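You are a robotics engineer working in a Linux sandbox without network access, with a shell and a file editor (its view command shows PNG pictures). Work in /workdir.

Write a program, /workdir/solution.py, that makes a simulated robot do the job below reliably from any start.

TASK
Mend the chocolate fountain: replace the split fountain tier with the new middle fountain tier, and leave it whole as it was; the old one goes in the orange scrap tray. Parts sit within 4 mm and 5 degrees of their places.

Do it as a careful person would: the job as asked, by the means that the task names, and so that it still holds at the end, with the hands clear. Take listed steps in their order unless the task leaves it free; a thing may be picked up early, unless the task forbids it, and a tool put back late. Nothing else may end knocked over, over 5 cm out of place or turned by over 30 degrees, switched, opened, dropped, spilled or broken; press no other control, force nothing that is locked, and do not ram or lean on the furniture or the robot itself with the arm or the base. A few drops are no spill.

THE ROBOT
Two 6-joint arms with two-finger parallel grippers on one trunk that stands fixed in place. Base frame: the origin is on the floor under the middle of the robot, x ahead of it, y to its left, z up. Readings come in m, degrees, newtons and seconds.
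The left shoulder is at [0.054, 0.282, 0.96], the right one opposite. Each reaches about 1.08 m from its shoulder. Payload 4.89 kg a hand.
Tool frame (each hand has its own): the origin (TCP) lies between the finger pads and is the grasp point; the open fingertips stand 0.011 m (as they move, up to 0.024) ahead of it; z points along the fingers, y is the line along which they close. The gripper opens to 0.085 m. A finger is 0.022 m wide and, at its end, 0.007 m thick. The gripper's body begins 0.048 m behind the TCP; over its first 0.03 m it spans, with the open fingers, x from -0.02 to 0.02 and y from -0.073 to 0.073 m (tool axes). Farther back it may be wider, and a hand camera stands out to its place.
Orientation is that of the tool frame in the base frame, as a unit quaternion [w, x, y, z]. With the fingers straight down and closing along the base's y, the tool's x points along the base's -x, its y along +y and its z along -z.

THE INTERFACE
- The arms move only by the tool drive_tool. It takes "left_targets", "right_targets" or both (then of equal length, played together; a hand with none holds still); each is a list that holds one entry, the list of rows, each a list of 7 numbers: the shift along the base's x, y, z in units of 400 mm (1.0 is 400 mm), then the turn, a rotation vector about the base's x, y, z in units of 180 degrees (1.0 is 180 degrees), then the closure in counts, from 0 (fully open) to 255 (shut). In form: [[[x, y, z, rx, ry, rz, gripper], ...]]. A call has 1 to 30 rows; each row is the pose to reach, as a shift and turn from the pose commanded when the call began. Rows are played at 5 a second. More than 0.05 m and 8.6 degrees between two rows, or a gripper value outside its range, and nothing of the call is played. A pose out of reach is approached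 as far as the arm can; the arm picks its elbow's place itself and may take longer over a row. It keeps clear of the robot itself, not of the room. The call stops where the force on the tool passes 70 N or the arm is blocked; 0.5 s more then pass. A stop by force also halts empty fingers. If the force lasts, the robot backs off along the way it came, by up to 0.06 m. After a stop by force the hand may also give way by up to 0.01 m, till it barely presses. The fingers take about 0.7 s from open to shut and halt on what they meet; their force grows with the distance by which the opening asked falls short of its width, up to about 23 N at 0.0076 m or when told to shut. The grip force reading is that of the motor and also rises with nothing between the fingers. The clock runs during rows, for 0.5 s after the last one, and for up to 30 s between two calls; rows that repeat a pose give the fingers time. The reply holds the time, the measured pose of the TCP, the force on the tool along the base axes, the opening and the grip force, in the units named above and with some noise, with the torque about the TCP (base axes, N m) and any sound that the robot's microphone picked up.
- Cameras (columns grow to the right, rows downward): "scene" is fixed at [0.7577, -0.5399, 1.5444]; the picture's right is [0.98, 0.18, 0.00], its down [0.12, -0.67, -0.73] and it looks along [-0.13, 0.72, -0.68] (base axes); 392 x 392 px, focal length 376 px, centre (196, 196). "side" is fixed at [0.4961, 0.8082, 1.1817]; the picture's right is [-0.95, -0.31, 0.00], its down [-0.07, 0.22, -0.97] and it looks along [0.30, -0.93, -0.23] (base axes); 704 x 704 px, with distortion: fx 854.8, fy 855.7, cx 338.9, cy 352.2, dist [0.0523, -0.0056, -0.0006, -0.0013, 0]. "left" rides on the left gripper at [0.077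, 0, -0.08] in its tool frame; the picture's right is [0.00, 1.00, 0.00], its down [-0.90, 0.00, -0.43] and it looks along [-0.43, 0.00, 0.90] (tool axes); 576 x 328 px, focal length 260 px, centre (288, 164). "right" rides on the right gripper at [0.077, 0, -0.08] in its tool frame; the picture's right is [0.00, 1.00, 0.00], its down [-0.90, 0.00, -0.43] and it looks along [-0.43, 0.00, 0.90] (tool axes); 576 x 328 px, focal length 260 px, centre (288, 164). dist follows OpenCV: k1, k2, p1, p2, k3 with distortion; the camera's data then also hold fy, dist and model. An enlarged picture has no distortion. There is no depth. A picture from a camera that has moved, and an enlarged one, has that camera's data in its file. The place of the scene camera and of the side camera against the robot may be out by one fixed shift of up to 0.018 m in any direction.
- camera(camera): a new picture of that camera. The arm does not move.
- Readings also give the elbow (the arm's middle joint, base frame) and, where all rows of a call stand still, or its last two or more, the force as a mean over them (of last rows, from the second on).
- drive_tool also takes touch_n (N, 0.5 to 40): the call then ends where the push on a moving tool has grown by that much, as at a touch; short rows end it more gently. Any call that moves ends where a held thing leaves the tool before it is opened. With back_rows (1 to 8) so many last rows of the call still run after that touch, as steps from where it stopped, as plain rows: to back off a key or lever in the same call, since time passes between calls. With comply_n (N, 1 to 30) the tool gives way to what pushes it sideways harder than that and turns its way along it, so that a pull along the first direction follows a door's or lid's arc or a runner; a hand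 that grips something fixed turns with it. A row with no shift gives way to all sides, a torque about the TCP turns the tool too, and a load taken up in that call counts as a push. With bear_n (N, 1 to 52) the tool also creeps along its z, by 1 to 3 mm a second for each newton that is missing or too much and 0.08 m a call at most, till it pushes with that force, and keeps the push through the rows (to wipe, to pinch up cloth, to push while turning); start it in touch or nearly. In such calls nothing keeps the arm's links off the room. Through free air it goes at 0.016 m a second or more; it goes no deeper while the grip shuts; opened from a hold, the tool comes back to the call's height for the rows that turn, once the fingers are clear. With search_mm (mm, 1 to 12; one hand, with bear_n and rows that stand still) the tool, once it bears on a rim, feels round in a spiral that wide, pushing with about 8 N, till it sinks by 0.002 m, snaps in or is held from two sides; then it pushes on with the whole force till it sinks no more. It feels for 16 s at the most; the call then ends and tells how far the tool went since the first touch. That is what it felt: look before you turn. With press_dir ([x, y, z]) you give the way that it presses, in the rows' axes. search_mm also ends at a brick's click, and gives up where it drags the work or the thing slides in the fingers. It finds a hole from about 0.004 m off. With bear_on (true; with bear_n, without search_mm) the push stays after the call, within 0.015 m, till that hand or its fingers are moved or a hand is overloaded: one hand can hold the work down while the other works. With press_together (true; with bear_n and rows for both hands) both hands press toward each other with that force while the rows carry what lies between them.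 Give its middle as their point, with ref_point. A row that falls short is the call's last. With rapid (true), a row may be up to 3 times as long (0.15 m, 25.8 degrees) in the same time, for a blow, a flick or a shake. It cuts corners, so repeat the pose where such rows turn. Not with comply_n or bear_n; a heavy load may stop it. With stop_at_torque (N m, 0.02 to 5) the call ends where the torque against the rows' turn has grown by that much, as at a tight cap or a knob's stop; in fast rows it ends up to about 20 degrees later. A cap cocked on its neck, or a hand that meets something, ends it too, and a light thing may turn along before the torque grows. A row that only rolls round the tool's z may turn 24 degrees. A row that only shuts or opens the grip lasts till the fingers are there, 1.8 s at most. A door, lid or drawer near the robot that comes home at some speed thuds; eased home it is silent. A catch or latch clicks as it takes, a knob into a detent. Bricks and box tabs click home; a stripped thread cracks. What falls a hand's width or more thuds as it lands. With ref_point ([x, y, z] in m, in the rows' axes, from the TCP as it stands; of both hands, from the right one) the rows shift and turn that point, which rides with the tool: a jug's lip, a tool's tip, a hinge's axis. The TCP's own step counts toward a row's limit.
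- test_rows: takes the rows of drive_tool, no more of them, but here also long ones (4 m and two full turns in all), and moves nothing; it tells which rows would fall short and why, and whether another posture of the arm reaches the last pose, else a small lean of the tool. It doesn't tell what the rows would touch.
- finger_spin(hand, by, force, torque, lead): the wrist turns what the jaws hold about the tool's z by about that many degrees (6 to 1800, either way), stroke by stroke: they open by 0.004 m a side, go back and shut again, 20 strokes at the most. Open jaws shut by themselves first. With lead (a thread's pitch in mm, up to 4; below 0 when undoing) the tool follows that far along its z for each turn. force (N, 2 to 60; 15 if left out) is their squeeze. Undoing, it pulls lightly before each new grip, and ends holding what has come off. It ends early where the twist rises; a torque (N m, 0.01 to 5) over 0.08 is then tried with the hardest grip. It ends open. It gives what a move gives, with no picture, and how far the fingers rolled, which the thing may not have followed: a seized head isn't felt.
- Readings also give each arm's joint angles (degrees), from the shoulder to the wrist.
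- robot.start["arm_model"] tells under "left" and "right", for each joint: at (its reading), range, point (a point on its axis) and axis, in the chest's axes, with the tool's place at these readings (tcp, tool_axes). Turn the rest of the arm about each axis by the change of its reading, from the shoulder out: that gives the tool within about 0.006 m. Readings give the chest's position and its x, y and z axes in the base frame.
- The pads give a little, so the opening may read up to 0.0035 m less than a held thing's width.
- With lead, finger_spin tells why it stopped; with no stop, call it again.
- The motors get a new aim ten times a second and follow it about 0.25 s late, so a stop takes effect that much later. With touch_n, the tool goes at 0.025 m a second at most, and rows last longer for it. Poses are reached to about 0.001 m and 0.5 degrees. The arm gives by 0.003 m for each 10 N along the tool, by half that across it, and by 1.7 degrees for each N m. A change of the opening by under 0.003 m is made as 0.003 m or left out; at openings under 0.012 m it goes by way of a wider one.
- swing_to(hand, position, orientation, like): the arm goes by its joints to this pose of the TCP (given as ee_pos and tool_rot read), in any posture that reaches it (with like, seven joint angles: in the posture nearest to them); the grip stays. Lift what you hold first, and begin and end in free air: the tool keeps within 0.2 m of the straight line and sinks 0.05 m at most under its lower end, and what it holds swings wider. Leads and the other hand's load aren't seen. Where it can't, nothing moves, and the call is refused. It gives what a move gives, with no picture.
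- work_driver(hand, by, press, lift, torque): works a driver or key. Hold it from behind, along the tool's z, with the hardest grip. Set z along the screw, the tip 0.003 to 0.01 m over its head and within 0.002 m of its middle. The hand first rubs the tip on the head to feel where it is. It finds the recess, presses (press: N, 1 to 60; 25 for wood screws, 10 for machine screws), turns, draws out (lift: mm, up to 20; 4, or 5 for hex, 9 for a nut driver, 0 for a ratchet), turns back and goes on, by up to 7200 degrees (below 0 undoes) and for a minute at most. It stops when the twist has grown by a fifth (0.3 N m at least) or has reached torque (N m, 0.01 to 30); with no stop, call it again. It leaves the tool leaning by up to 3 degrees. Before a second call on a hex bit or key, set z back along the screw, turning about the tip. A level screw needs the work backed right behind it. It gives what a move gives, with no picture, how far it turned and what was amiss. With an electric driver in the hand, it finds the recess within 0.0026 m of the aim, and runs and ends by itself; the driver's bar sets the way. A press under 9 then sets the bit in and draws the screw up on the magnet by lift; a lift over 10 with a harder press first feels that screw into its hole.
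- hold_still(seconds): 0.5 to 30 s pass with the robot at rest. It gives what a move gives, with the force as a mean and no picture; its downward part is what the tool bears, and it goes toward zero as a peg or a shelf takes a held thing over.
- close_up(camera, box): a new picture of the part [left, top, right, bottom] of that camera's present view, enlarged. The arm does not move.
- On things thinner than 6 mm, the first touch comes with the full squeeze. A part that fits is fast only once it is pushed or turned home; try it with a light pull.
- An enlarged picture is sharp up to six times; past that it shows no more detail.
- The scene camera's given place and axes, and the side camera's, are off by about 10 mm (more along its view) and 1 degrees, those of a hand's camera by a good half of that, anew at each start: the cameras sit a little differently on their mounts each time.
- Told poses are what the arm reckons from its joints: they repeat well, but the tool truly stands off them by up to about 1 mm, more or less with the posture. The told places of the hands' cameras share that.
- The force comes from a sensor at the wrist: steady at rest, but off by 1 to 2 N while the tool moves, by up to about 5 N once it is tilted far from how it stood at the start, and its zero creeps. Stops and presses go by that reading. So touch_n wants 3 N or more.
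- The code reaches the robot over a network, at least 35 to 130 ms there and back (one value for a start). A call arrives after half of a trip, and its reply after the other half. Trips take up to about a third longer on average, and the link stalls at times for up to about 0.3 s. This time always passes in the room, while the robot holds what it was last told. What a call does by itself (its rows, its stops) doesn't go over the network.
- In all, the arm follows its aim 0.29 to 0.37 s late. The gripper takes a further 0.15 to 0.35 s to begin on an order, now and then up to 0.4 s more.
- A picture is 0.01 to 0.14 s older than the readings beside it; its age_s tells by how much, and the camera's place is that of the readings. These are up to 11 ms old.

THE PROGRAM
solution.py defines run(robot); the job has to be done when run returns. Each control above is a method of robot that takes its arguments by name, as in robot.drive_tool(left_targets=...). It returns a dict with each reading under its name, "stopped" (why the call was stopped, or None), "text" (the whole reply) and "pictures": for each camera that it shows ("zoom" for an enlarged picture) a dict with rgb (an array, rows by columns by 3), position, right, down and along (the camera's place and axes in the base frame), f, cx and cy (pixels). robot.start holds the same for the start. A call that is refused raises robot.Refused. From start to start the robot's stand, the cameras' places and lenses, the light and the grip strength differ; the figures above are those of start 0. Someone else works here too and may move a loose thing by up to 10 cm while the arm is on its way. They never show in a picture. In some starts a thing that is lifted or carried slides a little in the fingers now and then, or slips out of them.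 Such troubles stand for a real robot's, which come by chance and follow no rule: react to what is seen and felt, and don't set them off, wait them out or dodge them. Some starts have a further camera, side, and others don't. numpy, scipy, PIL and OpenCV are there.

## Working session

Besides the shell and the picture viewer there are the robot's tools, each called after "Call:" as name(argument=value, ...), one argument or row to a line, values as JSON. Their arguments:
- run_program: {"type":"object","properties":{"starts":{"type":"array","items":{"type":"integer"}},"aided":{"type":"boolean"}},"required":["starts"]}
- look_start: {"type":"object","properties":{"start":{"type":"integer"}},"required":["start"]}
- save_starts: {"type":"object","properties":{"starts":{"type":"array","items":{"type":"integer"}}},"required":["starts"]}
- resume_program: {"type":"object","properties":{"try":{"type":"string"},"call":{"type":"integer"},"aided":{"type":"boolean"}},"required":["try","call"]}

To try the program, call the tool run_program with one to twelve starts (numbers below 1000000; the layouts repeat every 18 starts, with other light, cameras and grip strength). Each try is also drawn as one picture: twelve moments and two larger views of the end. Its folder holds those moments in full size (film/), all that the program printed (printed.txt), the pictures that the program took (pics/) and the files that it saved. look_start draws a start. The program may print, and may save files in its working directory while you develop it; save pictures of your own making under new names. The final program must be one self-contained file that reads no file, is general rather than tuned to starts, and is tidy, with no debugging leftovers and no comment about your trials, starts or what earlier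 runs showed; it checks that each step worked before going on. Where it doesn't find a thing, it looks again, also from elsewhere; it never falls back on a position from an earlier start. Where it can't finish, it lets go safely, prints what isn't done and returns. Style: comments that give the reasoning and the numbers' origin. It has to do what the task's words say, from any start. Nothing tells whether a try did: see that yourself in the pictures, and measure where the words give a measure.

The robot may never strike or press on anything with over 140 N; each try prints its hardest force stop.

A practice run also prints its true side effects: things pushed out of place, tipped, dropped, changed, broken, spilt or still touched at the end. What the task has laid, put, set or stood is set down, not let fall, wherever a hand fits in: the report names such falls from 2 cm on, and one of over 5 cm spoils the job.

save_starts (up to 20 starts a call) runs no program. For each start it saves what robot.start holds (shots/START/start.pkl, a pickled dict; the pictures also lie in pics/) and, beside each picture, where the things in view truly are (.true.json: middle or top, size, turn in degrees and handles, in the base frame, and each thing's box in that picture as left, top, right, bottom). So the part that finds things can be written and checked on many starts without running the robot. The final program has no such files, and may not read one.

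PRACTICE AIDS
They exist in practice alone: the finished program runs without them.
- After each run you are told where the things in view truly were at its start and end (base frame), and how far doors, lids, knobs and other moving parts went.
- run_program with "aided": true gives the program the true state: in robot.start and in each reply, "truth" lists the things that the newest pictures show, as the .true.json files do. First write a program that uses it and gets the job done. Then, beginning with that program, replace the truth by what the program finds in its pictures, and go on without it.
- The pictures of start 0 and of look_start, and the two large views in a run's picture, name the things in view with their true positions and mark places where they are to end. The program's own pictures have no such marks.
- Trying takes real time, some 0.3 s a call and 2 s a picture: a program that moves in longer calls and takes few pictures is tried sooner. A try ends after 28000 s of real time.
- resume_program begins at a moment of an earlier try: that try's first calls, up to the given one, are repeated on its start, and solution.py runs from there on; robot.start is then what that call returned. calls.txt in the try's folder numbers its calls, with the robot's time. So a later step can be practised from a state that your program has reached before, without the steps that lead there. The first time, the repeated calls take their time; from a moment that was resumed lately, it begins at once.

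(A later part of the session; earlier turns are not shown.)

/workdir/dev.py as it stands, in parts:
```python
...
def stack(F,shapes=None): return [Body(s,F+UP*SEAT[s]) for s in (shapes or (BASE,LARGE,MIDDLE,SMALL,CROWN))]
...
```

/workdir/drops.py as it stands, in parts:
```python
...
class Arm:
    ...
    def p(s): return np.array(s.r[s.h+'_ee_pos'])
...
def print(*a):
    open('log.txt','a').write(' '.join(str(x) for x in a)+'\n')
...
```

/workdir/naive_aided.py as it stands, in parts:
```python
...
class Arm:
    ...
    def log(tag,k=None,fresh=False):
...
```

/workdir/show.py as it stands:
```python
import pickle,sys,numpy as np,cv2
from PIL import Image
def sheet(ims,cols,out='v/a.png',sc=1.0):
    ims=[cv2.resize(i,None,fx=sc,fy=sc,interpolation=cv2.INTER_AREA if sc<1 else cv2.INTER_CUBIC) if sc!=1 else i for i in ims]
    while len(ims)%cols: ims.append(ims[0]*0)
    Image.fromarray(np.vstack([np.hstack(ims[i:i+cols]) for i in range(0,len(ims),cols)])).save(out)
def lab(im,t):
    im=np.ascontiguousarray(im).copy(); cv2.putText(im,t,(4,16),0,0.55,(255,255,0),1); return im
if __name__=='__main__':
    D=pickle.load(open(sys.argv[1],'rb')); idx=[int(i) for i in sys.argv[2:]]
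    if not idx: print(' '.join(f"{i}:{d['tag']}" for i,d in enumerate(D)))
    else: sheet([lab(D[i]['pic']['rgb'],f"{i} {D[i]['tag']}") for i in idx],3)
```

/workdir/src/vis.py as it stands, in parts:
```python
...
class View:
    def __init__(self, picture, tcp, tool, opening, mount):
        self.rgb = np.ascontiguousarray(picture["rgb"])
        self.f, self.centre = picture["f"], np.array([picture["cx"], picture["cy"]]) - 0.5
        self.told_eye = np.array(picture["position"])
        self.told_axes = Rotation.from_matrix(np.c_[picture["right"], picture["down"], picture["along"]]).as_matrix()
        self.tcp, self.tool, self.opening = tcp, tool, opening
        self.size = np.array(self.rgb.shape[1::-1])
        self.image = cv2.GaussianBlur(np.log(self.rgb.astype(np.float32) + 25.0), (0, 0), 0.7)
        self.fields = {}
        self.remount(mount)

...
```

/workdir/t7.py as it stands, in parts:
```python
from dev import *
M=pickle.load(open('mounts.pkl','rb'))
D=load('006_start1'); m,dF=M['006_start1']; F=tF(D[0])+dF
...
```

View /workdir/v/a.png

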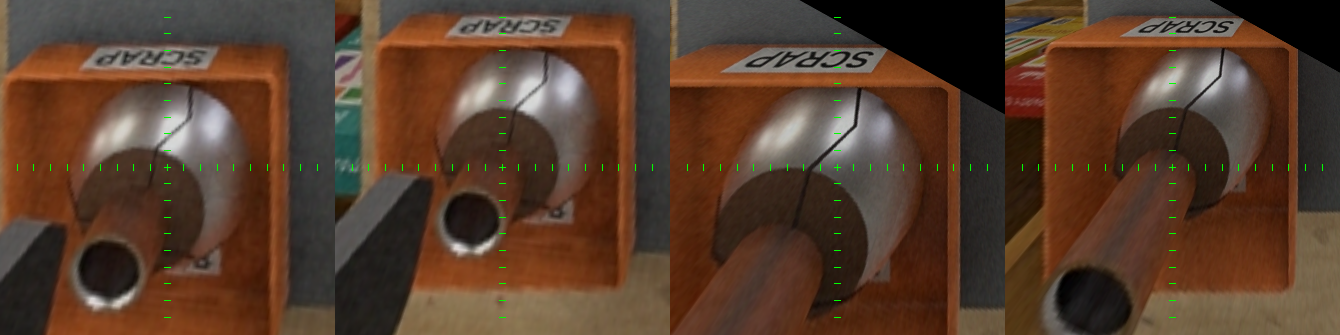

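```bash
cd /workdir && cat > src/a_shapes.py <<'EOF'
"""Mend the chocolate fountain with one arm and its hand camera.

The crown and the small tier are set aside, the split tier goes in the scrap tray, and the new tier, the small
tier and the crown go back down over the auger, which stays in.  All parts are round, so each is found by fitting
its outline to the edges in a picture.  Every next step is chosen from where the parts were last seen, so a part
that slips or is moved is looked for and taken again.  Lengths are in metres unless a comment says otherwise.
"""
import cv2
import numpy as np
from scipy.optimize import least_squares
from scipy.spatial.transform import Rotation

UP = np.array([0.0, 0.0, 1.0])


class Setback(Exception):
    """A step did not work, but may when it is tried afresh."""


class Slip(Setback):
    """The part has left the fingers."""


class DeadEnd(Exception):
    """The job cannot be taken any further."""


# ---------------------------------------------------------------- geometry

def unit(v):
    return v / np.linalg.norm(v, axis=-1, keepdims=True)


def length(v):
    return np.linalg.norm(v, axis=-1)


def flat(v):
    return np.asarray(v) * [1.0, 1.0, 0.0]


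def angle(a, b):
    return np.degrees(np.arccos(np.clip(unit(a) @ unit(b), -1.0, 1.0)))


def turn(rotvec):
    return Rotation.from_rotvec(rotvec).as_matrix()


def about(axis, degrees):
    """Rotation about x, y or z (0, 1, 2); an array of angles gives an array of rotations."""
    return turn(np.multiply.outer(np.radians(degrees), np.eye(3)[axis]))


def attitude(tilt, heading=0.0, roll=0.0):
    """Tool axes with the fingers tilted from straight down toward the heading, the camera below at no roll."""
    return about(2, heading) @ about(1, 180.0 - tilt) @ about(2, roll)


def grid(*axes):
    return np.stack(np.meshgrid(*axes, indexing="ij"), axis=-1).reshape(-1, len(axes))


def span(half, step):
    return np.linspace(-half, half, 2 * int(round(half / step)) + 1)


def circle(radius, height, count):
    a = np.linspace(0, 2 * np.pi, count, endpoint=False)
    return np.c_[radius * np.cos(a), radius * np.sin(a), np.full(count, height)]


class Shape:
    """A round part, given as (radius, height) points in mm: up its outside, down its inside, and its sharp rims."""

    FINE, COARSE, BORDER = 0.00025, 0.001, 0.1  # cells of the two tables; the border exceeds any sphere of the hand

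    def __init__(self, outside, inside, rims=()):
        self.outside, self.rims = np.array(outside) / 1000.0, np.array(rims) / 1000.0
        self.radius, self.height = self.outside.max(axis=0)
        self.skin = np.vstack([circle(r, z, 12) for r, z in self.outside])
        section = np.array(outside + inside) / 1000.0
        # Worn thinner by one cell, so that a point on the surface does not hide itself.
        self.solid = cv2.erode(self.fill(section, self.FINE, 2 * self.FINE), np.ones((3, 3), np.uint8)) > 0
        air = 1 - self.fill(section, self.COARSE, self.BORDER)
        self.distances = cv2.distanceTransform(air, cv2.DIST_L2, 5) * self.COARSE

    @staticmethod
    def fill(section, cell, border):
        corners = (section + [0, border]) / cell
        table = np.zeros(np.ceil(corners.max(axis=0)[::-1] + border / cell + 1).astype(int), np.uint8)
        return cv2.fillPoly(table, [np.round(corners).astype(np.int32)], 1)


def tier(rim):
    dome = [(19 + share * (rim - 19), z) for share, z in ((1, 0), (0.8, 11), (0.45, 22), (0, 28))]
    return Shape(dome + [(19, 54)], [(16.7, 54), (15, 52.4), (15, 20), (12, 8), (12, 0)],
                 [(rim, 0), (19, 28), (19, 54), (15, 52.4)])


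# The sizes of this make of fountain, measured in close pictures.  A tier is a dome with a neck on top; the spigot
# under each part sinks 8 mm into the neck below, so the parts follow each other at 46 mm.
SMALL, MIDDLE, LARGE = tier(40), tier(54), tier(68)
CROWN = Shape([(13.2, 0), (14, 1.5), (14, 8), (18.6, 8), (27, 16), (27, 32)],
              [(25.3, 32), (25.3, 17), (12, 9), (12, 0)], [(13.2, 0), (27, 16), (27, 32), (25.3, 32)])
BASE = Shape([(70, 0), (66, 50), (66, 51), (96, 89), (96, 90)], [(90, 90), (64, 60), (0, 60), (0, 0)],
             [(96, 90), (90, 90)])
AUGER = Shape([(10.5, 0), (10.5, 170), (7, 171), (7, 192)], [(0, 192), (0, 0)])
KNOB = Shape([(7, 0), (7, 19), (5.5, 21)], [(0, 21), (0, 0)], [(5.5, 21)])  # the smooth top end of the auger
SEAT = {BASE: 0.0, AUGER: 0.066, LARGE: 0.092, MIDDLE: 0.138, SMALL: 0.184, CROWN: 0.230}  # foot above the mat
AUGER_TOP = SEAT[AUGER] + AUGER.height


class Body:
    """A shape at a place: the middle of its underside, and its axes with z along the part."""

    def __init__(self, shape, foot, rot=np.eye(3)):
        self.shape, self.foot, self.rot = shape, np.array(foot, float), rot
        self.axis = rot[:, 2]
        self.middle = self.at(shape.height / 2)

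    def at(self, height):
        return self.foot + height * self.axis

    def moved(self, shift, lean=(0.0, 0.0)):
        rot = self.rot @ turn([*lean, 0.0])
        return Body(self.shape, self.middle + shift - self.shape.height / 2 * rot[:, 2], rot)

    def carried(self, place, axes):
        """This body, given in a frame with that origin and those axes, as seen from outside that frame."""
        return Body(self.shape, place + axes @ self.foot, axes @ self.rot)

    def seen_from(self, place, axes):
        return self.carried(-axes.T @ place, axes.T)

    def look_up(self, table, cell, border, points):
        local = (points - self.foot) @ self.rot / cell
        row = np.clip(local[..., 2] + border / cell + 0.5, 0, table.shape[0] - 1)
        col = np.minimum(np.hypot(local[..., 0], local[..., 1]) + 0.5, table.shape[1] - 1)
        return table[row.astype(int), col.astype(int)]

    def contains(self, points):
        return self.look_up(self.shape.solid, Shape.FINE, 2 * Shape.FINE, points)

    def distance(self, points):
        return self.look_up(self.shape.distances, Shape.COARSE, Shape.BORDER, points)

    def edges(self, eye, spacing):
        """Points and tangents, in the body's axes, of its rims and of its outline as seen from the eye."""
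        points = [circle(r, z, max(16, int(2 * np.pi * r / spacing))) for r, z in self.shape.rims]
        tangents = [unit(np.cross(UP, rim)) for rim in points]
        ex, ey, ez = (eye - self.foot) @ self.rot
        for (r0, z0), (r1, z1) in zip(self.shape.outside, self.shape.outside[1:]):
            if z1 - z0 < 0.002:
                continue
            # A cone's outline lies where its normal is square to the line of sight.
            cosine = (r0 + (r1 - r0) * (ez - z0) / (z1 - z0)) / max(np.hypot(ex, ey), 1e-6)
            if abs(cosine) > 0.95:
                continue
            count = max(1, int(np.hypot(r1 - r0, z1 - z0) / spacing))
            along = (np.arange(count)[:, None] + 0.5) / count
            for a in np.arctan2(ey, ex) + np.array([1, -1]) * np.arccos(cosine):
                start = np.array([r0 * np.cos(a), r0 * np.sin(a), z0])
                end = np.array([r1 * np.cos(a), r1 * np.sin(a), z1])
                points.append(start + along * (end - start))
                tangents.append(np.tile(unit(end - start), (count, 1)))
        return np.vstack(points), np.vstack(tangents)


class Tray:
    """The square scrap tray: the middle of its underside and its turn in degrees."""

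    HALF, WALL, FLOOR, HEIGHT = 0.075, 0.003, 0.004, 0.028  # measured in close pictures

    def __init__(self, foot, yaw):
        self.foot, self.yaw, self.rot = foot, yaw, about(2, yaw)

    def inset(self, points):
        """How far the points lie inside the outer wall, seen from above."""
        return self.HALF - np.abs(((points - self.foot) @ self.rot)[..., :2]).max(axis=-1)

    def distance(self, points):
        above = np.maximum(points[..., 2] - self.foot[2] - self.HEIGHT, 0.0)
        return np.hypot(self.inset(points) - self.WALL / 2, above) - self.WALL / 2

    def holds(self, body):
        """Whether the body lies within the walls and down on the floor."""
        skin = body.foot + body.shape.skin @ body.rot.T
        return self.inset(skin).min() > 0.0 and skin[:, 2].min() < self.foot[2] + self.FLOOR + 0.006


def fountain(foot, rot=np.eye(3)):
    """The whole fountain as it is seen from outside."""
    return [Body(shape, foot + SEAT[shape] * rot[:, 2], rot) for shape in (BASE, LARGE, MIDDLE, SMALL, CROWN)]


def lying(shape, place, tilt, heading):
    """The shape with its middle over the place and its lowest point on it, its top tipped toward the heading."""
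    rot = about(2, heading) @ about(1, tilt)
    foot = place - flat(rot[:, 2]) * shape.height / 2 - UP * (shape.skin @ rot[2]).min()
    return Body(shape, foot, rot)


EOF
cat > src/b_vision.py <<'EOF'
# ---------------------------------------------------------------- seeing

class View:
    """A picture of the hand camera, with the hand's pose and the correction for how the camera sits on its mount."""

    def __init__(self, picture, tcp, tool, opening, mount):
        self.rgb = np.ascontiguousarray(picture["rgb"])
        self.f, self.centre = picture["f"], np.array([picture["cx"], picture["cy"]]) - 0.5
        self.told_eye = np.array(picture["position"])
        self.told_axes = Rotation.from_matrix(np.c_[picture["right"], picture["down"], picture["along"]]).as_matrix()
        self.tcp, self.tool, self.opening = tcp, tool, opening
        self.size = np.array(self.rgb.shape[1::-1])
        # In logarithms, contrast does not depend on the light; the 25 counts keep the grain in dark places down.
        self.image = cv2.GaussianBlur(np.log(self.rgb.astype(np.float32) + 25.0), (0, 0), 0.7)
        self.fields = {}
        self.remount(mount)

    def remount(self, mount):
        """mount: a shift and a rotation vector, in the camera's axes."""
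        self.eye = self.told_eye + self.told_axes @ mount[:3]
        self.axes = self.told_axes @ turn(mount[3:])

    def project(self, points):
        local = (points - self.eye) @ self.axes
        return self.centre + self.f * local[..., :2] / np.maximum(local[..., 2:], 1e-3)

    def covers(self, points):
        pixels = self.project(points)
        return np.all((pixels > 3) & (pixels < self.size - 4), axis=-1)

    def sample(self, image, points):
        col, row = np.moveaxis(np.clip(self.project(points) + 0.5, 0, self.size - 1).astype(int), -1, 0)
        return image[row, col]

    def pixel_size(self, point):
        return max((point - self.eye) @ self.axes[:, 2], 0.03) / self.f

    def normals(self, points, tangents):
        along = unit(self.project(points + 1e-4 * tangents) - self.project(points) + 1e-12)
        return along[..., ::-1] * [1, -1]

    def hidden(self, points, bodies):
        """Which points have one of the bodies between them and the camera."""
        steps = np.r_[np.arange(0.001, 0.02, 0.001), np.arange(0.02, 0.06, 0.002), np.arange(0.06, 0.3, 0.005)]
        rays = unit(self.eye - points)
        hidden = np.zeros(len(points), bool)
        for body in bodies:
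            near = length(np.cross(body.middle - points, rays)) < np.hypot(body.shape.radius, body.shape.height / 2)
            hidden[near] |= np.any(body.contains(points[near, None] + steps[:, None] * rays[near, None]), axis=1)
        return hidden

    def shows(self, points, bodies=()):
        """Which points are in the picture and behind neither a finger nor one of the bodies."""
        distance = length(points - self.eye)[:, None]
        steps = np.minimum(np.arange(0.05, 0.14, 0.004), distance - 0.002)  # the fingers' range from the camera
        passed = self.eye + (steps / distance)[..., None] * (points - self.eye)[:, None]
        x, y, z = np.moveaxis((passed - self.tcp) @ self.tool, -1, 0)
        beyond = np.abs(y) - self.opening / 2
        pad = (np.abs(x) < 0.013) & (beyond > -0.001) & (beyond < 0.016) & (z < 0.025)
        link = (np.abs(x) < 0.021) & (beyond > -0.008) & (z < -0.022)
        return self.covers(points) & ~np.any(pad | link, axis=1) & ~self.hidden(points, bodies)

    def visible_edges(self, body, others):
        """Of a body's edges, five pixels apart, those that show: in its axes, as pixels, and their normals."""
        points, tangents = body.edges(self.eye, 5.0 * self.pixel_size(body.foot))
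        world = body.foot + points @ body.rot.T
        seen = self.shows(world, [body, *others])
        return points[seen], self.project(world[seen]), self.normals(world, tangents @ body.rot.T)[seen]

    def nearest_edges(self, pixels, normals, reach):
        """The offset along each normal to the likeliest edge within reach (pixels), and a weight for it (0 to 1)."""
        offsets = np.arange(-reach - 1.5, reach + 1.51, 0.5)
        across = pixels[:, None] + offsets[:, None] * normals[:, None]
        sideways = normals[:, None, ::-1] * [1, -1]
        profile = sum(cv2.remap(self.image, (across + k * sideways).astype(np.float32), None, cv2.INTER_CUBIC,
                                borderMode=cv2.BORDER_REPLICATE) for k in (-1.5, 0.0, 1.5)) / 3
        slope = np.sqrt(np.mean((profile[:, 2:] - profile[:, :-2]) ** 2, axis=2))
        before, here, after = slope[:, :-2], slope[:, 1:-1], slope[:, 2:]
        place = offsets[2:-2] + 0.25 * (before - after) / np.minimum(before - 2 * here + after, -1e-9)
        weight = ((here >= before) & (here > after)) * here ** 2 / (here ** 2 + 0.03 ** 2)  # 3 % a pixel is faint
        best = np.arange(len(pixels)), np.argmax(weight * np.exp(-(offsets[2:-2] / reach) ** 2), axis=1)
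        return np.clip(place[best], -reach - 1, reach + 1), weight[best]

    def agreement(self, pixels, normals, blur):
        """1 where a clear edge lies square to the normal, -1 where it lies along it, 0 on a plain surface."""
        if blur not in self.fields:
            image = cv2.GaussianBlur(self.image, (0, 0), 0.4 * blur)
            gx, gy = (cv2.Sobel(image, cv2.CV_32F, *order, scale=1 / 8) for order in ((1, 0), (0, 1)))
            xx, yy, xy = (cv2.GaussianBlur(p.mean(axis=2), (0, 0), 0.7 * blur) for p in (gx * gx, gy * gy, gx * gy))
            # The slope's direction, doubled, so that dark on light and light on dark count the same.
            self.fields[blur] = np.pad((xx - yy + 2j * xy) / (xx + yy + 0.012 ** 2), 1).astype(np.complex64)
        col, row = np.moveaxis(np.clip(pixels + 1.5, 0, self.size + 1).astype(int), -1, 0)
        return (self.fields[blur][row, col] * (normals[..., 0] - 1j * normals[..., 1]) ** 2).real


def search(view, bodies, shifts, blur):
    """For each shift of the bodies, how well the picture's edges run along theirs (at best 1)."""
    scores = np.zeros(len(shifts))
    # The outline changes slowly with the place, so one serves for all the shifts in a tile of 8 cm.
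    tiles = np.floor((shifts - shifts.min(axis=0)) / 0.08) @ [1e4, 1e2, 1]
    for tile in np.unique(tiles):
        near = shifts[tiles == tile]
        there = [body.moved(near.mean(axis=0)) for body in bodies]
        points, normals = [], []
        for body in there:
            own, tangents = body.edges(view.eye, max(body.shape.radius / 6, 2 * view.pixel_size(body.foot)))
            world = body.foot + own @ body.rot.T
            seen = ~view.hidden(world, there)
            points.append(world[seen])
            normals.append(view.normals(world, tangents @ body.rot.T)[seen])
        pixels = view.project(np.vstack(points) + (near - near.mean(axis=0))[:, None])
        scores[tiles == tile] = view.agreement(pixels, np.vstack(normals), blur).mean(axis=1)
    return scores


def fit(place, spread, views, others=(), reaches=(6, 4, 3, 2, 2, 1.5)):
    """Draw the bodies place(x) onto the edges in the views; spread tells how far from zero each of x may be."""
    x, prior = np.zeros(len(spread)), 1 / np.array(spread) ** 2
    for reach in reaches:
        bodies = place(x)
        nudged = [place(x + step) for step in 1e-5 * np.eye(len(x))]
        rows = []
        for view in views:
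            for k, body in enumerate(bodies):
                points, pixels, normals = view.visible_edges(body, [*bodies[:k], *bodies[k + 1:], *others])
                if len(points):
                    moves = [view.project(b[k].foot + points @ b[k].rot.T) - pixels for b in nudged]
                    rows.append(np.vstack([*view.nearest_edges(pixels, normals, reach),
                                           np.sum(moves * normals, axis=2) / 1e-5]))
        if not rows:
            break
        offset, weight, *slopes = np.hstack(rows)
        slopes, change = np.array(slopes), np.zeros(len(x))
        for scale in reach * np.array([1.0, 0.5, 0.3, 0.2]):  # edges that don't agree count less in each round
            trusted = slopes * 5 * weight / reach ** 2 / (1 + ((offset - change @ slopes) / scale) ** 2) ** 2
            change = np.linalg.solve(trusted @ slopes.T + np.diag(prior), trusted @ offset - prior * x)
        x += change
    return x


def match(view, body, others=()):
    """The share of the body's visible edges that the picture bears out within about a pixel."""
    points, pixels, normals = view.visible_edges(body, others)
    if len(points) < 12:
        return 0.0
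    offset, weight = view.nearest_edges(pixels, normals, 1.5)
    return float(np.mean(weight * np.exp(-(offset / 1.2) ** 2) * (view.agreement(pixels, normals, 1.0) > 0.1)))


def likeliest(view, guesses, shifts, step, count):
    """The best placed copies of the guesses among the shifts, which are a step apart; no two at one place."""
    blur = np.clip(np.round(step / view.pixel_size(guesses[0].middle + shifts.mean(axis=0))) / 2, 1.2, 4.0)
    scores = np.array([search(view, [guess], shifts, blur) for guess in guesses])
    found = []
    for _ in range(count):
        guess, shift = np.unravel_index(scores.argmax(), scores.shape)
        found.append(guesses[guess].moved(shifts[shift]))
        scores[:, length(shifts - shifts[shift]) < 2.5 * step] = -1.0
    return found


def settle(view, starts, others=(), shift=0.01, lean=0.1):
    """Fit a body from each start; gives the best match and its body."""
    fitted = []
    for start in starts:
        x = fit(lambda x: [start.moved(x[:3], x[3:])], [shift] * 3 + [lean] * 2, [view], others)
        body = start.moved(x[:3], x[3:])
        fitted.append((match(view, body, others), body))
    return max(fitted, key=lambda pair: pair[0])


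def track(view, body, others=()):
    """The match and the body as the view shows it, within a centimetre of where it was thought to be."""
    near = grid(*[span(0.01, 0.002)] * 3)
    return settle(view, [body, *likeliest(view, [body], near, 0.002, 2)], others)


def find_fountain(view, shifts, blur):
    scores = search(view, fountain(np.zeros(3)), shifts, blur)
    return scores.max(), shifts[scores.argmax()]


def calibrate(views, foot):
    """The camera's true seat on the hand and the fountain's foot, from views of the fountain all round."""
    seen = []
    for view in views:
        # A camera that is off its told place sees the fountain shifted, mostly across the picture, and leaning.
        shifts = grid(span(0.04, 0.002), span(0.04, 0.002), span(0.012, 0.012)) @ view.axes.T
        start = find_fountain(view, foot + shifts, 2.5)[1] + UP * SEAT[MIDDLE]

        def leaning(x):
            rot = turn([*x[3:], 0.0])
            return fountain(start + x[:3] - SEAT[MIDDLE] * rot[:, 2], rot)

        bodies = leaning(fit(leaning, [0.02] * 5, [view], reaches=(8, 6, 4, 3, 2, 2, 1.5)))
        seen.append(bodies[2].seen_from(view.eye, view.axes))

    def misfit(x):
        # Expected errors: mount 6 mm and 0.7 degrees (as told for the hand cameras), one view 0.5 mm and 0.1 degrees.
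        errors = [x[:3] / 0.006, x[3:6] / 0.012]
        for view, body in zip(views, seen):
            view.remount(x[:6])
            body = body.carried(view.eye, view.axes)
            errors += [(body.foot - foot - x[6:] - UP * SEAT[MIDDLE]) / 0.0005, (body.axis - UP) / 0.002]
        return np.concatenate(errors)

    rough = least_squares(misfit, np.zeros(9), x_scale=0.01, loss="soft_l1").x

    def together(x):
        for view in views:
            view.remount(rough[:6] + x[:6])
        return fountain(foot + rough[6:] + x[6:])

    x = rough + fit(lambda x: together(x), [0.006] * 3 + [0.012] * 3 + [0.02] * 3, views, reaches=(3, 2, 2, 1.5))
    return x[:6], foot + x[6:]


EOF
```

```text
(no output)
```

```bash
cd /workdir && python3 - <<'EOF'
p='src/b_vision.py'; s=open(p).read()
s=s.replace('''        self.told_eye = np.array(picture["position"])
        self.told_axes = Rotation.from_matrix(np.c_[picture["right"], picture["down"], picture["along"]]).as_matrix()
''','''        self.eye = np.array(picture["position"])
        self.axes = Rotation.from_matrix(np.c_[picture["right"], picture["down"], picture["along"]]).as_matrix()
''')
s=s.replace('''    """A picture of the hand camera, with the hand's pose and the correction for how the camera sits on its mount."""

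    def __init__(self, picture, tcp, tool, opening, mount):''','''    """A picture of the hand camera, with the pose and the opening of that hand."""

    def __init__(self, picture, tcp, tool, opening):''')
s=s.replace('''        self.fields = {}
        self.remount(mount)

    def remount(self, mount):
        """mount: a shift and a rotation vector, in the camera's axes."""
        self.eye = self.told_eye + self.told_axes @ mount[:3]
        self.axes = self.told_axes @ turn(mount[3:])
''','''        self.fields = {}

    def remounted(self, mount):
        """This view with the camera corrected by a shift and a rotation vector, both in the camera's axes."""
        view = copy.copy(self)
        view.eye, view.axes = self.eye + self.axes @ mount[:3], self.axes @ turn(mount[3:])
        return view
''')
a=s.index('def fit('); b=s.index('        if not rows:')
s=s[:a]+'''def fit(scene, spread, others=(), reaches=(6, 4, 3, 2, 2, 1.5)):
    """The x for which scene(x), views and bodies, has edge on edge; spread tells how far from zero x may be."""
    x, prior = np.zeros(len(spread)), 1 / np.array(spread) ** 2
    for reach in reaches:
        views, bodies = scene(x)
        nudged = [scene(x + step) for step in 1e-5 * np.eye(len(x))]
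        rows = []
        for (i, view), (k, body) in itertools.product(enumerate(views), enumerate(bodies)):
            points, pixels, normals = view.visible_edges(body, [*bodies[:k], *bodies[k + 1:], *others])
            if len(points):
                moves = [v[i].project(b[k].foot + points @ b[k].rot.T) - pixels for v, b in nudged]
                rows.append(np.vstack([*view.nearest_edges(pixels, normals, reach),
                                       np.sum(moves * normals, axis=2) / 1e-5]))
'''+s[b:]
s=s.replace("x = fit(lambda x: [start.moved(x[:3], x[3:])], [shift] * 3 + [lean] * 2, [view], others)","x = fit(lambda x: ([view], [start.moved(x[:3], x[3:])]), [shift] * 3 + [lean] * 2, others)")
a=s.index('def calibrate(')
s=s[:a]+'''def measure_fountain(view, foot):
    """The fountain's middle tier in the axes of a camera that may be off its told place."""
    # Such a camera sees the fountain shifted, mostly across the picture, and leaning a little.
    shifts = grid(span(0.04, 0.002), span(0.04, 0.002), span(0.012, 0.012)) @ view.axes.T
    start = find_fountain(view, foot + shifts, 2.5)[1] + UP * SEAT[MIDDLE]

    def scene(x):
        rot = turn([*x[3:], 0.0])
        return [view], fountain(start + x[:3] - SEAT[MIDDLE] * rot[:, 2], rot)

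    bodies = scene(fit(scene, [0.02] * 5, reaches=(8, 6, 4, 3, 2, 2, 1.5)))[1]
    return bodies[2].seen_from(view.eye, view.axes)


def calibrate(views, foot):
    """The correction of the camera's mount, and the fountain's foot, on which views from all round agree."""
    measured = [measure_fountain(view, foot) for view in views]
    spread = np.array([0.006] * 3 + [0.012] * 3 + [0.05] * 3)  # the hand cameras are off by 6 mm and 0.7 degrees

    def scene(x):
        return [view.remounted(x[:6]) for view in views], fountain(foot + x[6:])

    def misfit(x):
        errors = [x / spread]
        for view, body in zip(scene(x)[0], measured):
            body = body.carried(view.eye, view.axes)  # one view is good to 0.5 mm and 0.1 degrees
            errors += [(body.foot - foot - x[6:] - UP * SEAT[MIDDLE]) / 0.0005, (body.axis - UP) / 0.002]
        return np.concatenate(errors)

    rough = least_squares(misfit, np.zeros(9), x_scale=0.01).x
    x = rough + fit(lambda x: scene(rough + x), spread, reaches=(3, 2, 2, 1.5))
    return x[:6], foot + x[6:]


def find_tray(view, places, yaws):
    """The tray whose outline best parts orange from other colours, and that contrast."""
    red, green, blue = np.moveaxis(view.image, 2, 0)
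    orange = np.minimum(red - green, green - blue)  # about 0.5 on the tray, 0.15 on wood, 0 on red or grey
    along = span(0.9 * Tray.HALF, 0.012)
    wall = np.c_[np.full_like(along, Tray.HALF), along, np.zeros_like(along)]
    scores = np.zeros((len(yaws), len(places)))
    for row, yaw in zip(scores, yaws):
        for rot in about(2, yaw + np.arange(0, 360, 90)):
            outward = rot[:, 0]
            # The outline is the foot of a wall that faces the camera, and the rim of any other.
            facing = (view.eye - places) @ outward > Tray.HALF
            outline = (places + np.outer(~facing, UP * Tray.HEIGHT))[:, None] + wall @ rot.T
            for depth in (0.003, 0.007):
                inner, outer = outline - depth * outward, outline + depth * outward
                row += ((view.sample(orange, inner) - view.sample(orange, outer)) * view.covers(outline)).mean(axis=1)
    yaw, place = np.unravel_index(scores.argmax(), scores.shape)
    return scores.max() / 8, Tray(places[place], yaws[yaw])


def stain(view, body, others=()):
    """How much browner a middle tier is round its neck than lower down; the split one is stained there."""
    warmth = view.image[..., 0] - view.image[..., 2]
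    tints = []
    for radius, height in ((0.027, 0.0255), (0.043, 0.015)):  # just above the dome, in and outside the stain
        ring = body.foot + circle(radius, height, 48) @ body.rot.T
        ring = ring[view.shows(ring, [body, *others])]
        if len(ring) < 6:
            return None
        tints.append(np.percentile(view.sample(warmth, ring), 25))  # the steel mirrors red things here and there
    return tints[0] - tints[1]


def mat_room(view, foot, places):
    """For a grid of places on the mat's level, how far the plain mat reaches round each."""
    colours = view.sample(cv2.GaussianBlur(view.image, (0, 0), 1.0), places)
    beside = view.shows(foot + circle(0.15, 0.0, 60), fountain(foot))
    mat = np.median(view.sample(view.image, foot + circle(0.15, 0.0, 60)[beside]), axis=0)
    offset = colours - mat
    # Shade changes the brightness by up to a half, but hardly the hue.
    plain = view.covers(places) & (np.ptp(offset, axis=-1) < 0.13) & (np.abs(offset.mean(axis=-1)) < 0.4)
    cell = length(places[0, 1] - places[0, 0])
    return cv2.distanceTransform(np.pad(plain, 1).astype(np.uint8), cv2.DIST_L2, 5)[1:-1, 1:-1] * cell


'''
open(p,'w').write(s)
p='src/a_shapes.py'; s=open(p).read()
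s=s.replace('import cv2\n','import copy\nimport itertools\n\nimport cv2\n')
open(p,'w').write(s)
EOF
cat > dev.py <<'EOF'
import sys,pickle,glob,time
for _f in sorted(glob.glob('/workdir/src/[a-e]_*.py')): exec(compile(open(_f).read(),_f,'exec'))
from show import sheet,lab
np.set_printoptions(precision=4,suppress=True,linewidth=170)
def load(run): return pickle.load(open(f'runs/{run}/data.pkl','rb'))
def mkview(d,m=np.zeros(6)): return View(d['pic'],d['p'],d['R'],d['w']).remounted(m)
def draw(v,bodies,others=(),sc=2):
    im=cv2.resize(v.rgb,None,fx=sc,fy=sc,interpolation=cv2.INTER_CUBIC)
    for k,b in enumerate(bodies):
        P,U,N=v.visible_edges(b,[*bodies[:k],*bodies[k+1:],*others])
        for u in U: cv2.circle(im,tuple(np.round(((u+0.5)*sc-0.5)*16).astype(int)),12,(0,255,0),-1,cv2.LINE_AA,4)
    return im
SH=dict(crown=CROWN,small=SMALL,split=MIDDLE,new=MIDDLE,large=LARGE)
def tbody(d,k): return Body(SH[k],np.array(d['truth'][k]['centre'])-UP*SH[k].height/2)
def tF(d): return np.round(np.array(d['truth']['large']['centre'])*[1,1,0],2)+UP*.749
EOF
cat > t8.py <<'EOF'
from dev import *
M=pickle.load(open('mounts.pkl','rb')); ims=[]
rng=np.random.default_rng(0)
for run in M:
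    D=load(run); m,dF=M[run]; F=tF(D[0])+dF; t0=time.time()
    m2,F2=calibrate([mkview(D[i]) for i in (2,4,6,8,10)],F+[.01,.005,-.008]); print(run,'cal',((m2-m)*1e3).round(1),((F2-F)*1e3).round(1),round(time.time()-t0,1))
    v=mkview(D[0],m); t0=time.time()
    sc,t=find_tray(v,F+grid(span(.3,.008),span(.55,.008),[0]),np.arange(-45,45,10.)); sc2,t=find_tray(v,t.foot+grid(span(.012,.002),span(.012,.002),[0]),t.yaw+span(8,2))
    T=np.array(D[0]['truth']['tray']['top']); far=F+grid(span(.3,.008),span(.55,.008),[0]); far=far[length(far-T)>.13]
    out=f'  tray {sc:.2f} {sc2:.2f} {((t.foot-T)[:2]*1e3).round()} {t.yaw} other {find_tray(v,far,np.arange(-45,45,10.))[0]:.2f} {time.time()-t0:.1f}s'
    P=(F+grid(span(.25,.005),span(.5,.005),[0])).reshape(101,201,3); r=mat_room(v,F,P); ims.append(cv2.applyColorMap(np.clip(r*2500,0,255).astype(np.uint8),cv2.COLORMAP_VIRIDIS)[...,::-1]*(r>0)[...,None].astype(np.uint8))
    st={'split':[],'new':[]}; bad=[]; ms=[]; t0=time.time(); n=0
    for d in D:
        tag=d['tag'].split('_'); v=mkview(d,m)
        if d['tag'] in('low_split','back_split'):
            sc,t=find_tray(v,F*[0,0,1]+T*[1,1,0]+grid(span(.12,.003),span(.12,.003),[0]),span(15,5)); out+=f' {tag[0]} {sc:.2f} {((t.foot-T)[:2]*1e3).round()} {t.yaw}'
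        if len(tag)==2 and tag[0] in('pre','at','low','aligned','over','back','lift','carried') and tag[1] in SH:
            k=tag[1]; b=tbody(d,k).moved(dF); oth=[Body(BASE,F)]+[tbody(d,j).moved(dF) for j in SH if j!=k]
            s,r=track(v,b.moved(unit(rng.normal(size=3))*0.006,rng.normal(size=2)*0.04),oth); n+=1
            e=length(r.foot-b.foot)*1e3; ms.append(s)
            if e>1.6 or s<.6: bad.append(f"{d['tag']} {e:.1f} {angle(r.axis,UP):.1f} m{s:.2f}")
            if k in st: x=stain(v,r,oth); st[k].append(x and round(float(x),2))
    print(out); print('  ',bad,round((time.time()-t0)/n,2)); print('  ',st)
sheet(ims,3,sc=2)
EOF
python3 t8.py
```

```text
006_start0 cal [ 0.  0.  0.  0. -0.  0.] [-0.  0.  0.] 1.7
  tray 0.27 0.33 [ 1. -3.] -1.0 other 0.11 2.8s low 0.13 [3. 0.] 0.0 back 0.21 [0. 0.] 0.0
   ['back_small 1.8 0.3 m0.80', 'over_new 2.9 0.9 m0.63', 'pre_small 1.8 0.3 m0.77'] 0.14
   {'split': [0.38, 0.28, 0.3, 0.33, 0.33, 0.36], 'new': [0.02, 0.03, 0.02, -0.0, 0.01, 0.0, 0.0]}
006_start1 cal [-0. -0. -0. -0. -0.  0.] [-0.  0.  0.] 1.7
  tray 0.28 0.33 [ 0. -3.] -1.0 other 0.09 2.7s low 0.13 [ 6. -3.] 0.0 back 0.19 [18. -3.] 0.0
   ['low_crown 3.4 5.5 m0.39', 'over_new 8.9 6.1 m0.57', 'lift_new 4.2 5.0 m0.33'] 0.14
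   {'split': [0.34, 0.24, 0.19, 0.3, 0.3, 0.35], 'new': [-0.04, 0.03, 0.01, 0.0, 0.0, -0.0, 0.02]}
006_start2 cal [ 0.  0. -0.  0. -0.  0.] [-0.  0.  0.] 1.9
  tray 0.26 0.30 [ 4. -1.] -1.0 other 0.10 2.7s low 0.17 [15.  0.] 0.0 back 0.21 [3. 0.] 0.0
   ['back_split 2.4 3.8 m0.48', 'over_new 1.3 0.7 m0.57'] 0.14
   {'split': [0.36, 0.16, 0.23, 0.3, 0.29, 0.37], 'new': [0.02, 0.04, 0.02, 0.0, 0.0, -0.0, 0.02]}
006_start3 cal [ 0. -0.  0. -0. -0.  0.] [ 0. -0. -0.] 1.8
  tray 0.25 0.28 [ 1. -2.] -1.0 other 0.11 2.6s low 0.15 [12. -3.] 0.0 back 0.21 [0. 0.] 0.0
   ['over_new 5.0 2.3 m0.55', 'over_crown 1.9 1.9 m0.71'] 0.13
   {'split': [0.35, 0.17, 0.15, 0.32, 0.32, 0.4], 'new': [-0.0, 0.04, 0.04, 0.02, 0.01, 0.01, 0.03]}
006_start4 cal [ 0. -0. -0. -0. -0.  0.] [-0.  0.  0.] 1.5
  tray 0.29 0.35 [ 0. -3.] -1.0 other 0.10 2.5s low 0.16 [ 9. -3.] 0.0 back 0.20 [ 0. -3.] 0.0
   [] 0.13
   {'split': [0.39, 0.21, 0.16, 0.32, 0.33, 0.37], 'new': [0.02, 0.03, 0.01, -0.01, -0.01, -0.01, 0.0]}
006_start6 cal [ 0.  0. -0.  0. -0.  0.] [-0.  0.  0.] 1.7
  tray 0.27 0.32 [ 1. -1.] 1.0 other 0.11 2.7s
   ['low_crown 19.5 1.7 m0.01'] 0.1
   {'split': [], 'new': []}
```

View /workdir/v/a.png

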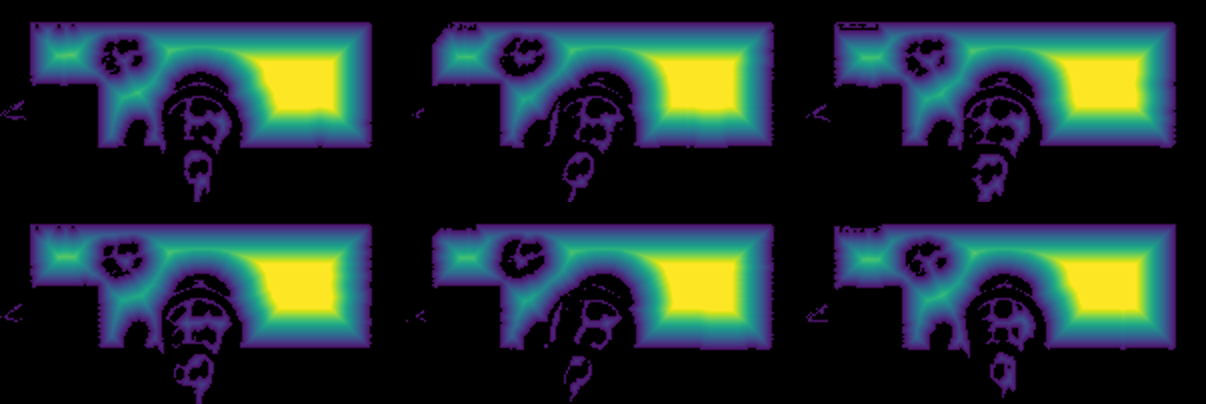

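```bash
cd /workdir && python3 - <<'EOF'
p='src/b_vision.py'; s=open(p).read()
s=s.replace('''        col, row = np.moveaxis(np.clip(self.project(points) + 0.5, 0, self.size - 1).astype(int), -1, 0)
        return image[row, col]
''','''        col, row = np.moveaxis(np.clip(self.project(points) + offset + 0.5, 0, self.size - 1).astype(int), -1, 0)
        return image[row, col]
''').replace("def sample(self, image, points):","def sample(self, image, points, offset=0.0):")
s=s.replace('''            outward = rot[:, 0]
            # The outline is the foot of a wall that faces the camera, and the rim of any other.
            facing = (view.eye - places) @ outward > Tray.HALF
            outline = (places + np.outer(~facing, UP * Tray.HEIGHT))[:, None] + wall @ rot.T
            for depth in (0.003, 0.007):
                inner, outer = outline - depth * outward, outline + depth * outward
                row += ((view.sample(orange, inner) - view.sample(orange, outer)) * view.covers(outline)).mean(axis=1)
    yaw, place = np.unravel_index(scores.argmax(), scores.shape)
    return scores.max() / 8, Tray(places[place], yaws[yaw])
''','''            # The outline is the foot of a wall that faces the camera, and the rim of any other.
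            facing = (view.eye - places) @ rot[:, 0] > Tray.HALF
            outline = (places + np.outer(~facing, UP * Tray.HEIGHT))[:, None] + wall @ rot.T
            outward = 2.5 * view.normals(outline[:, len(wall) // 2, None], rot[:, 1])  # in pixels
            contrast = view.sample(orange, outline, -outward) - view.sample(orange, outline, outward)
            row += (contrast * view.covers(outline)).mean(axis=1) / 4
    yaw, place = np.unravel_index(scores.argmax(), scores.shape)
    return scores.max(), Tray(places[place], yaws[yaw])
''').replace("return along[..., ::-1] * [1, -1]","return along[..., ::-1] * [-1, 1]")
a=s.index('def track('); b=s.index('def find_fountain')
s=s[:a]+'''def track(view, body, others=()):
    """The match and the body as the view shows it, within 1 cm and 10 degrees of where it was thought to be."""
    near = grid(*[span(0.01, 0.002)] * 3)
    score, best = settle(view, [body, *likeliest(view, [body], near, 0.002, 1)], others)
    if score < CLEAR:
        leaning = [body.moved(0.0, lean) for lean in np.radians(grid(span(8, 4), span(8, 4)))]
        score, best = settle(view, [best, *likeliest(view, leaning, near, 0.002, 3)], others)
    return score, best


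'''+s[b:]
s=s.replace('''class View:''','''# A body in its true place matches by 0.55 to 0.95, since some edges are always too faint; a wrong one by under 0.45.
SEEN, CLEAR = 0.5, 0.7


class View:''',1)
open(p,'w').write(s)
EOF
python3 t8.py | grep -v split\'
```

```text
006_start0 cal [ 0. -0.  0. -0. -0. -0.] [-0.  0.  0.] 1.7
  tray 0.37 0.43 [ 1. -5.] -1.0 other 0.16 1.5s low 0.07 [-3. -3.] -5.0 back 0.15 [0. 0.] 0.0
   ['back_small 1.8 0.3 m0.80', 'over_new 7.7 1.6 m0.63', 'pre_small 1.8 0.3 m0.77'] 0.1
006_start1 cal [ 0. -0. -0. -0. -0.  0.] [-0.  0.  0.] 1.6
  tray 0.37 0.44 [-2. -3.] -1.0 other 0.13 1.5s low 0.07 [ 9. -3.] 0.0 back 0.17 [ 0. -3.] 0.0
   ['over_new 9.9 4.8 m0.53'] 0.11
006_start2 cal [ 0.  0. -0.  0. -0.  0.] [-0.  0. -0.] 1.5
  tray 0.35 0.41 [ 4. -1.] -1.0 other 0.17 1.3s low 0.11 [3. 0.] 0.0 back 0.20 [3. 0.] 0.0
   ['over_new 9.0 2.5 m0.51', 'over_crown 1.8 2.2 m0.73'] 0.13
006_start3 cal [-0.  0.  0.  0.  0.  0.] [0. 0. 0.] 1.5
  tray 0.34 0.38 [ 1. -2.] -1.0 other 0.16 1.3s low 0.09 [12. -3.] 0.0 back 0.18 [3. 0.] 0.0
   ['over_new 1.5 0.2 m0.57', 'over_crown 1.9 1.9 m0.71'] 0.16
006_start4 cal [-0. -0. -0. -0.  0. -0.] [0. 0. 0.] 1.5
  tray 0.39 0.46 [ 2. -3.] 1.0 other 0.13 1.3s low 0.08 [ 0. -3.] 0.0 back 0.19 [ 0. -3.] 0.0
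   ['over_crown 3.1 5.3 m0.80'] 0.09
006_start6 cal [ 0.  0. -0. -0. -0.  0.] [-0. -0.  0.] 1.4
  tray 0.36 0.43 [ 5. -1.] -1.0 other 0.17 1.3s
   ['low_crown 16.4 7.9 m0.02'] 0.1
```

```bash
cd /workdir && cat > t9.py <<'EOF'
from dev import *
M=pickle.load(open('mounts.pkl','rb')); ims=[]
D=load('006_start1'); m,dF=M['006_start1']
for i,k in ((42,'new'),(54,'small'),(66,'crown')):
    d=D[i]; v=mkview(d,m); b=tbody(d,k).moved(dF); s,r=track(v,b); print(k,match(v,b),s,(r.foot-b.foot)*1e3,angle(r.axis,UP))
    u=(v.project(b.middle)*2).astype(int); im=draw(v,[b]); ims.append(im[max(0,u[1]-300):,max(0,u[0]-280):][:560,:560])
print([i.shape for i in ims]); sheet([cv2.resize(i,(560,560)) for i in ims],3)
EOF
python3 t9.py
```

```text
new 0.5778855828592381 0.649687248775399 [-0.0684 -0.2801 -0.2771] 0.11886647667409492
small 0.7184647304552311 0.7407645454685552 [-0.023  -0.1351 -0.1807] 0.08232491019294216
crown 0.6141263227534585 0.902868724849758 [ 0.3496 -0.3529  0.2442] 0.21686933776858275
[(560, 560, 3), (560, 560, 3), (560, 560, 3)]
```

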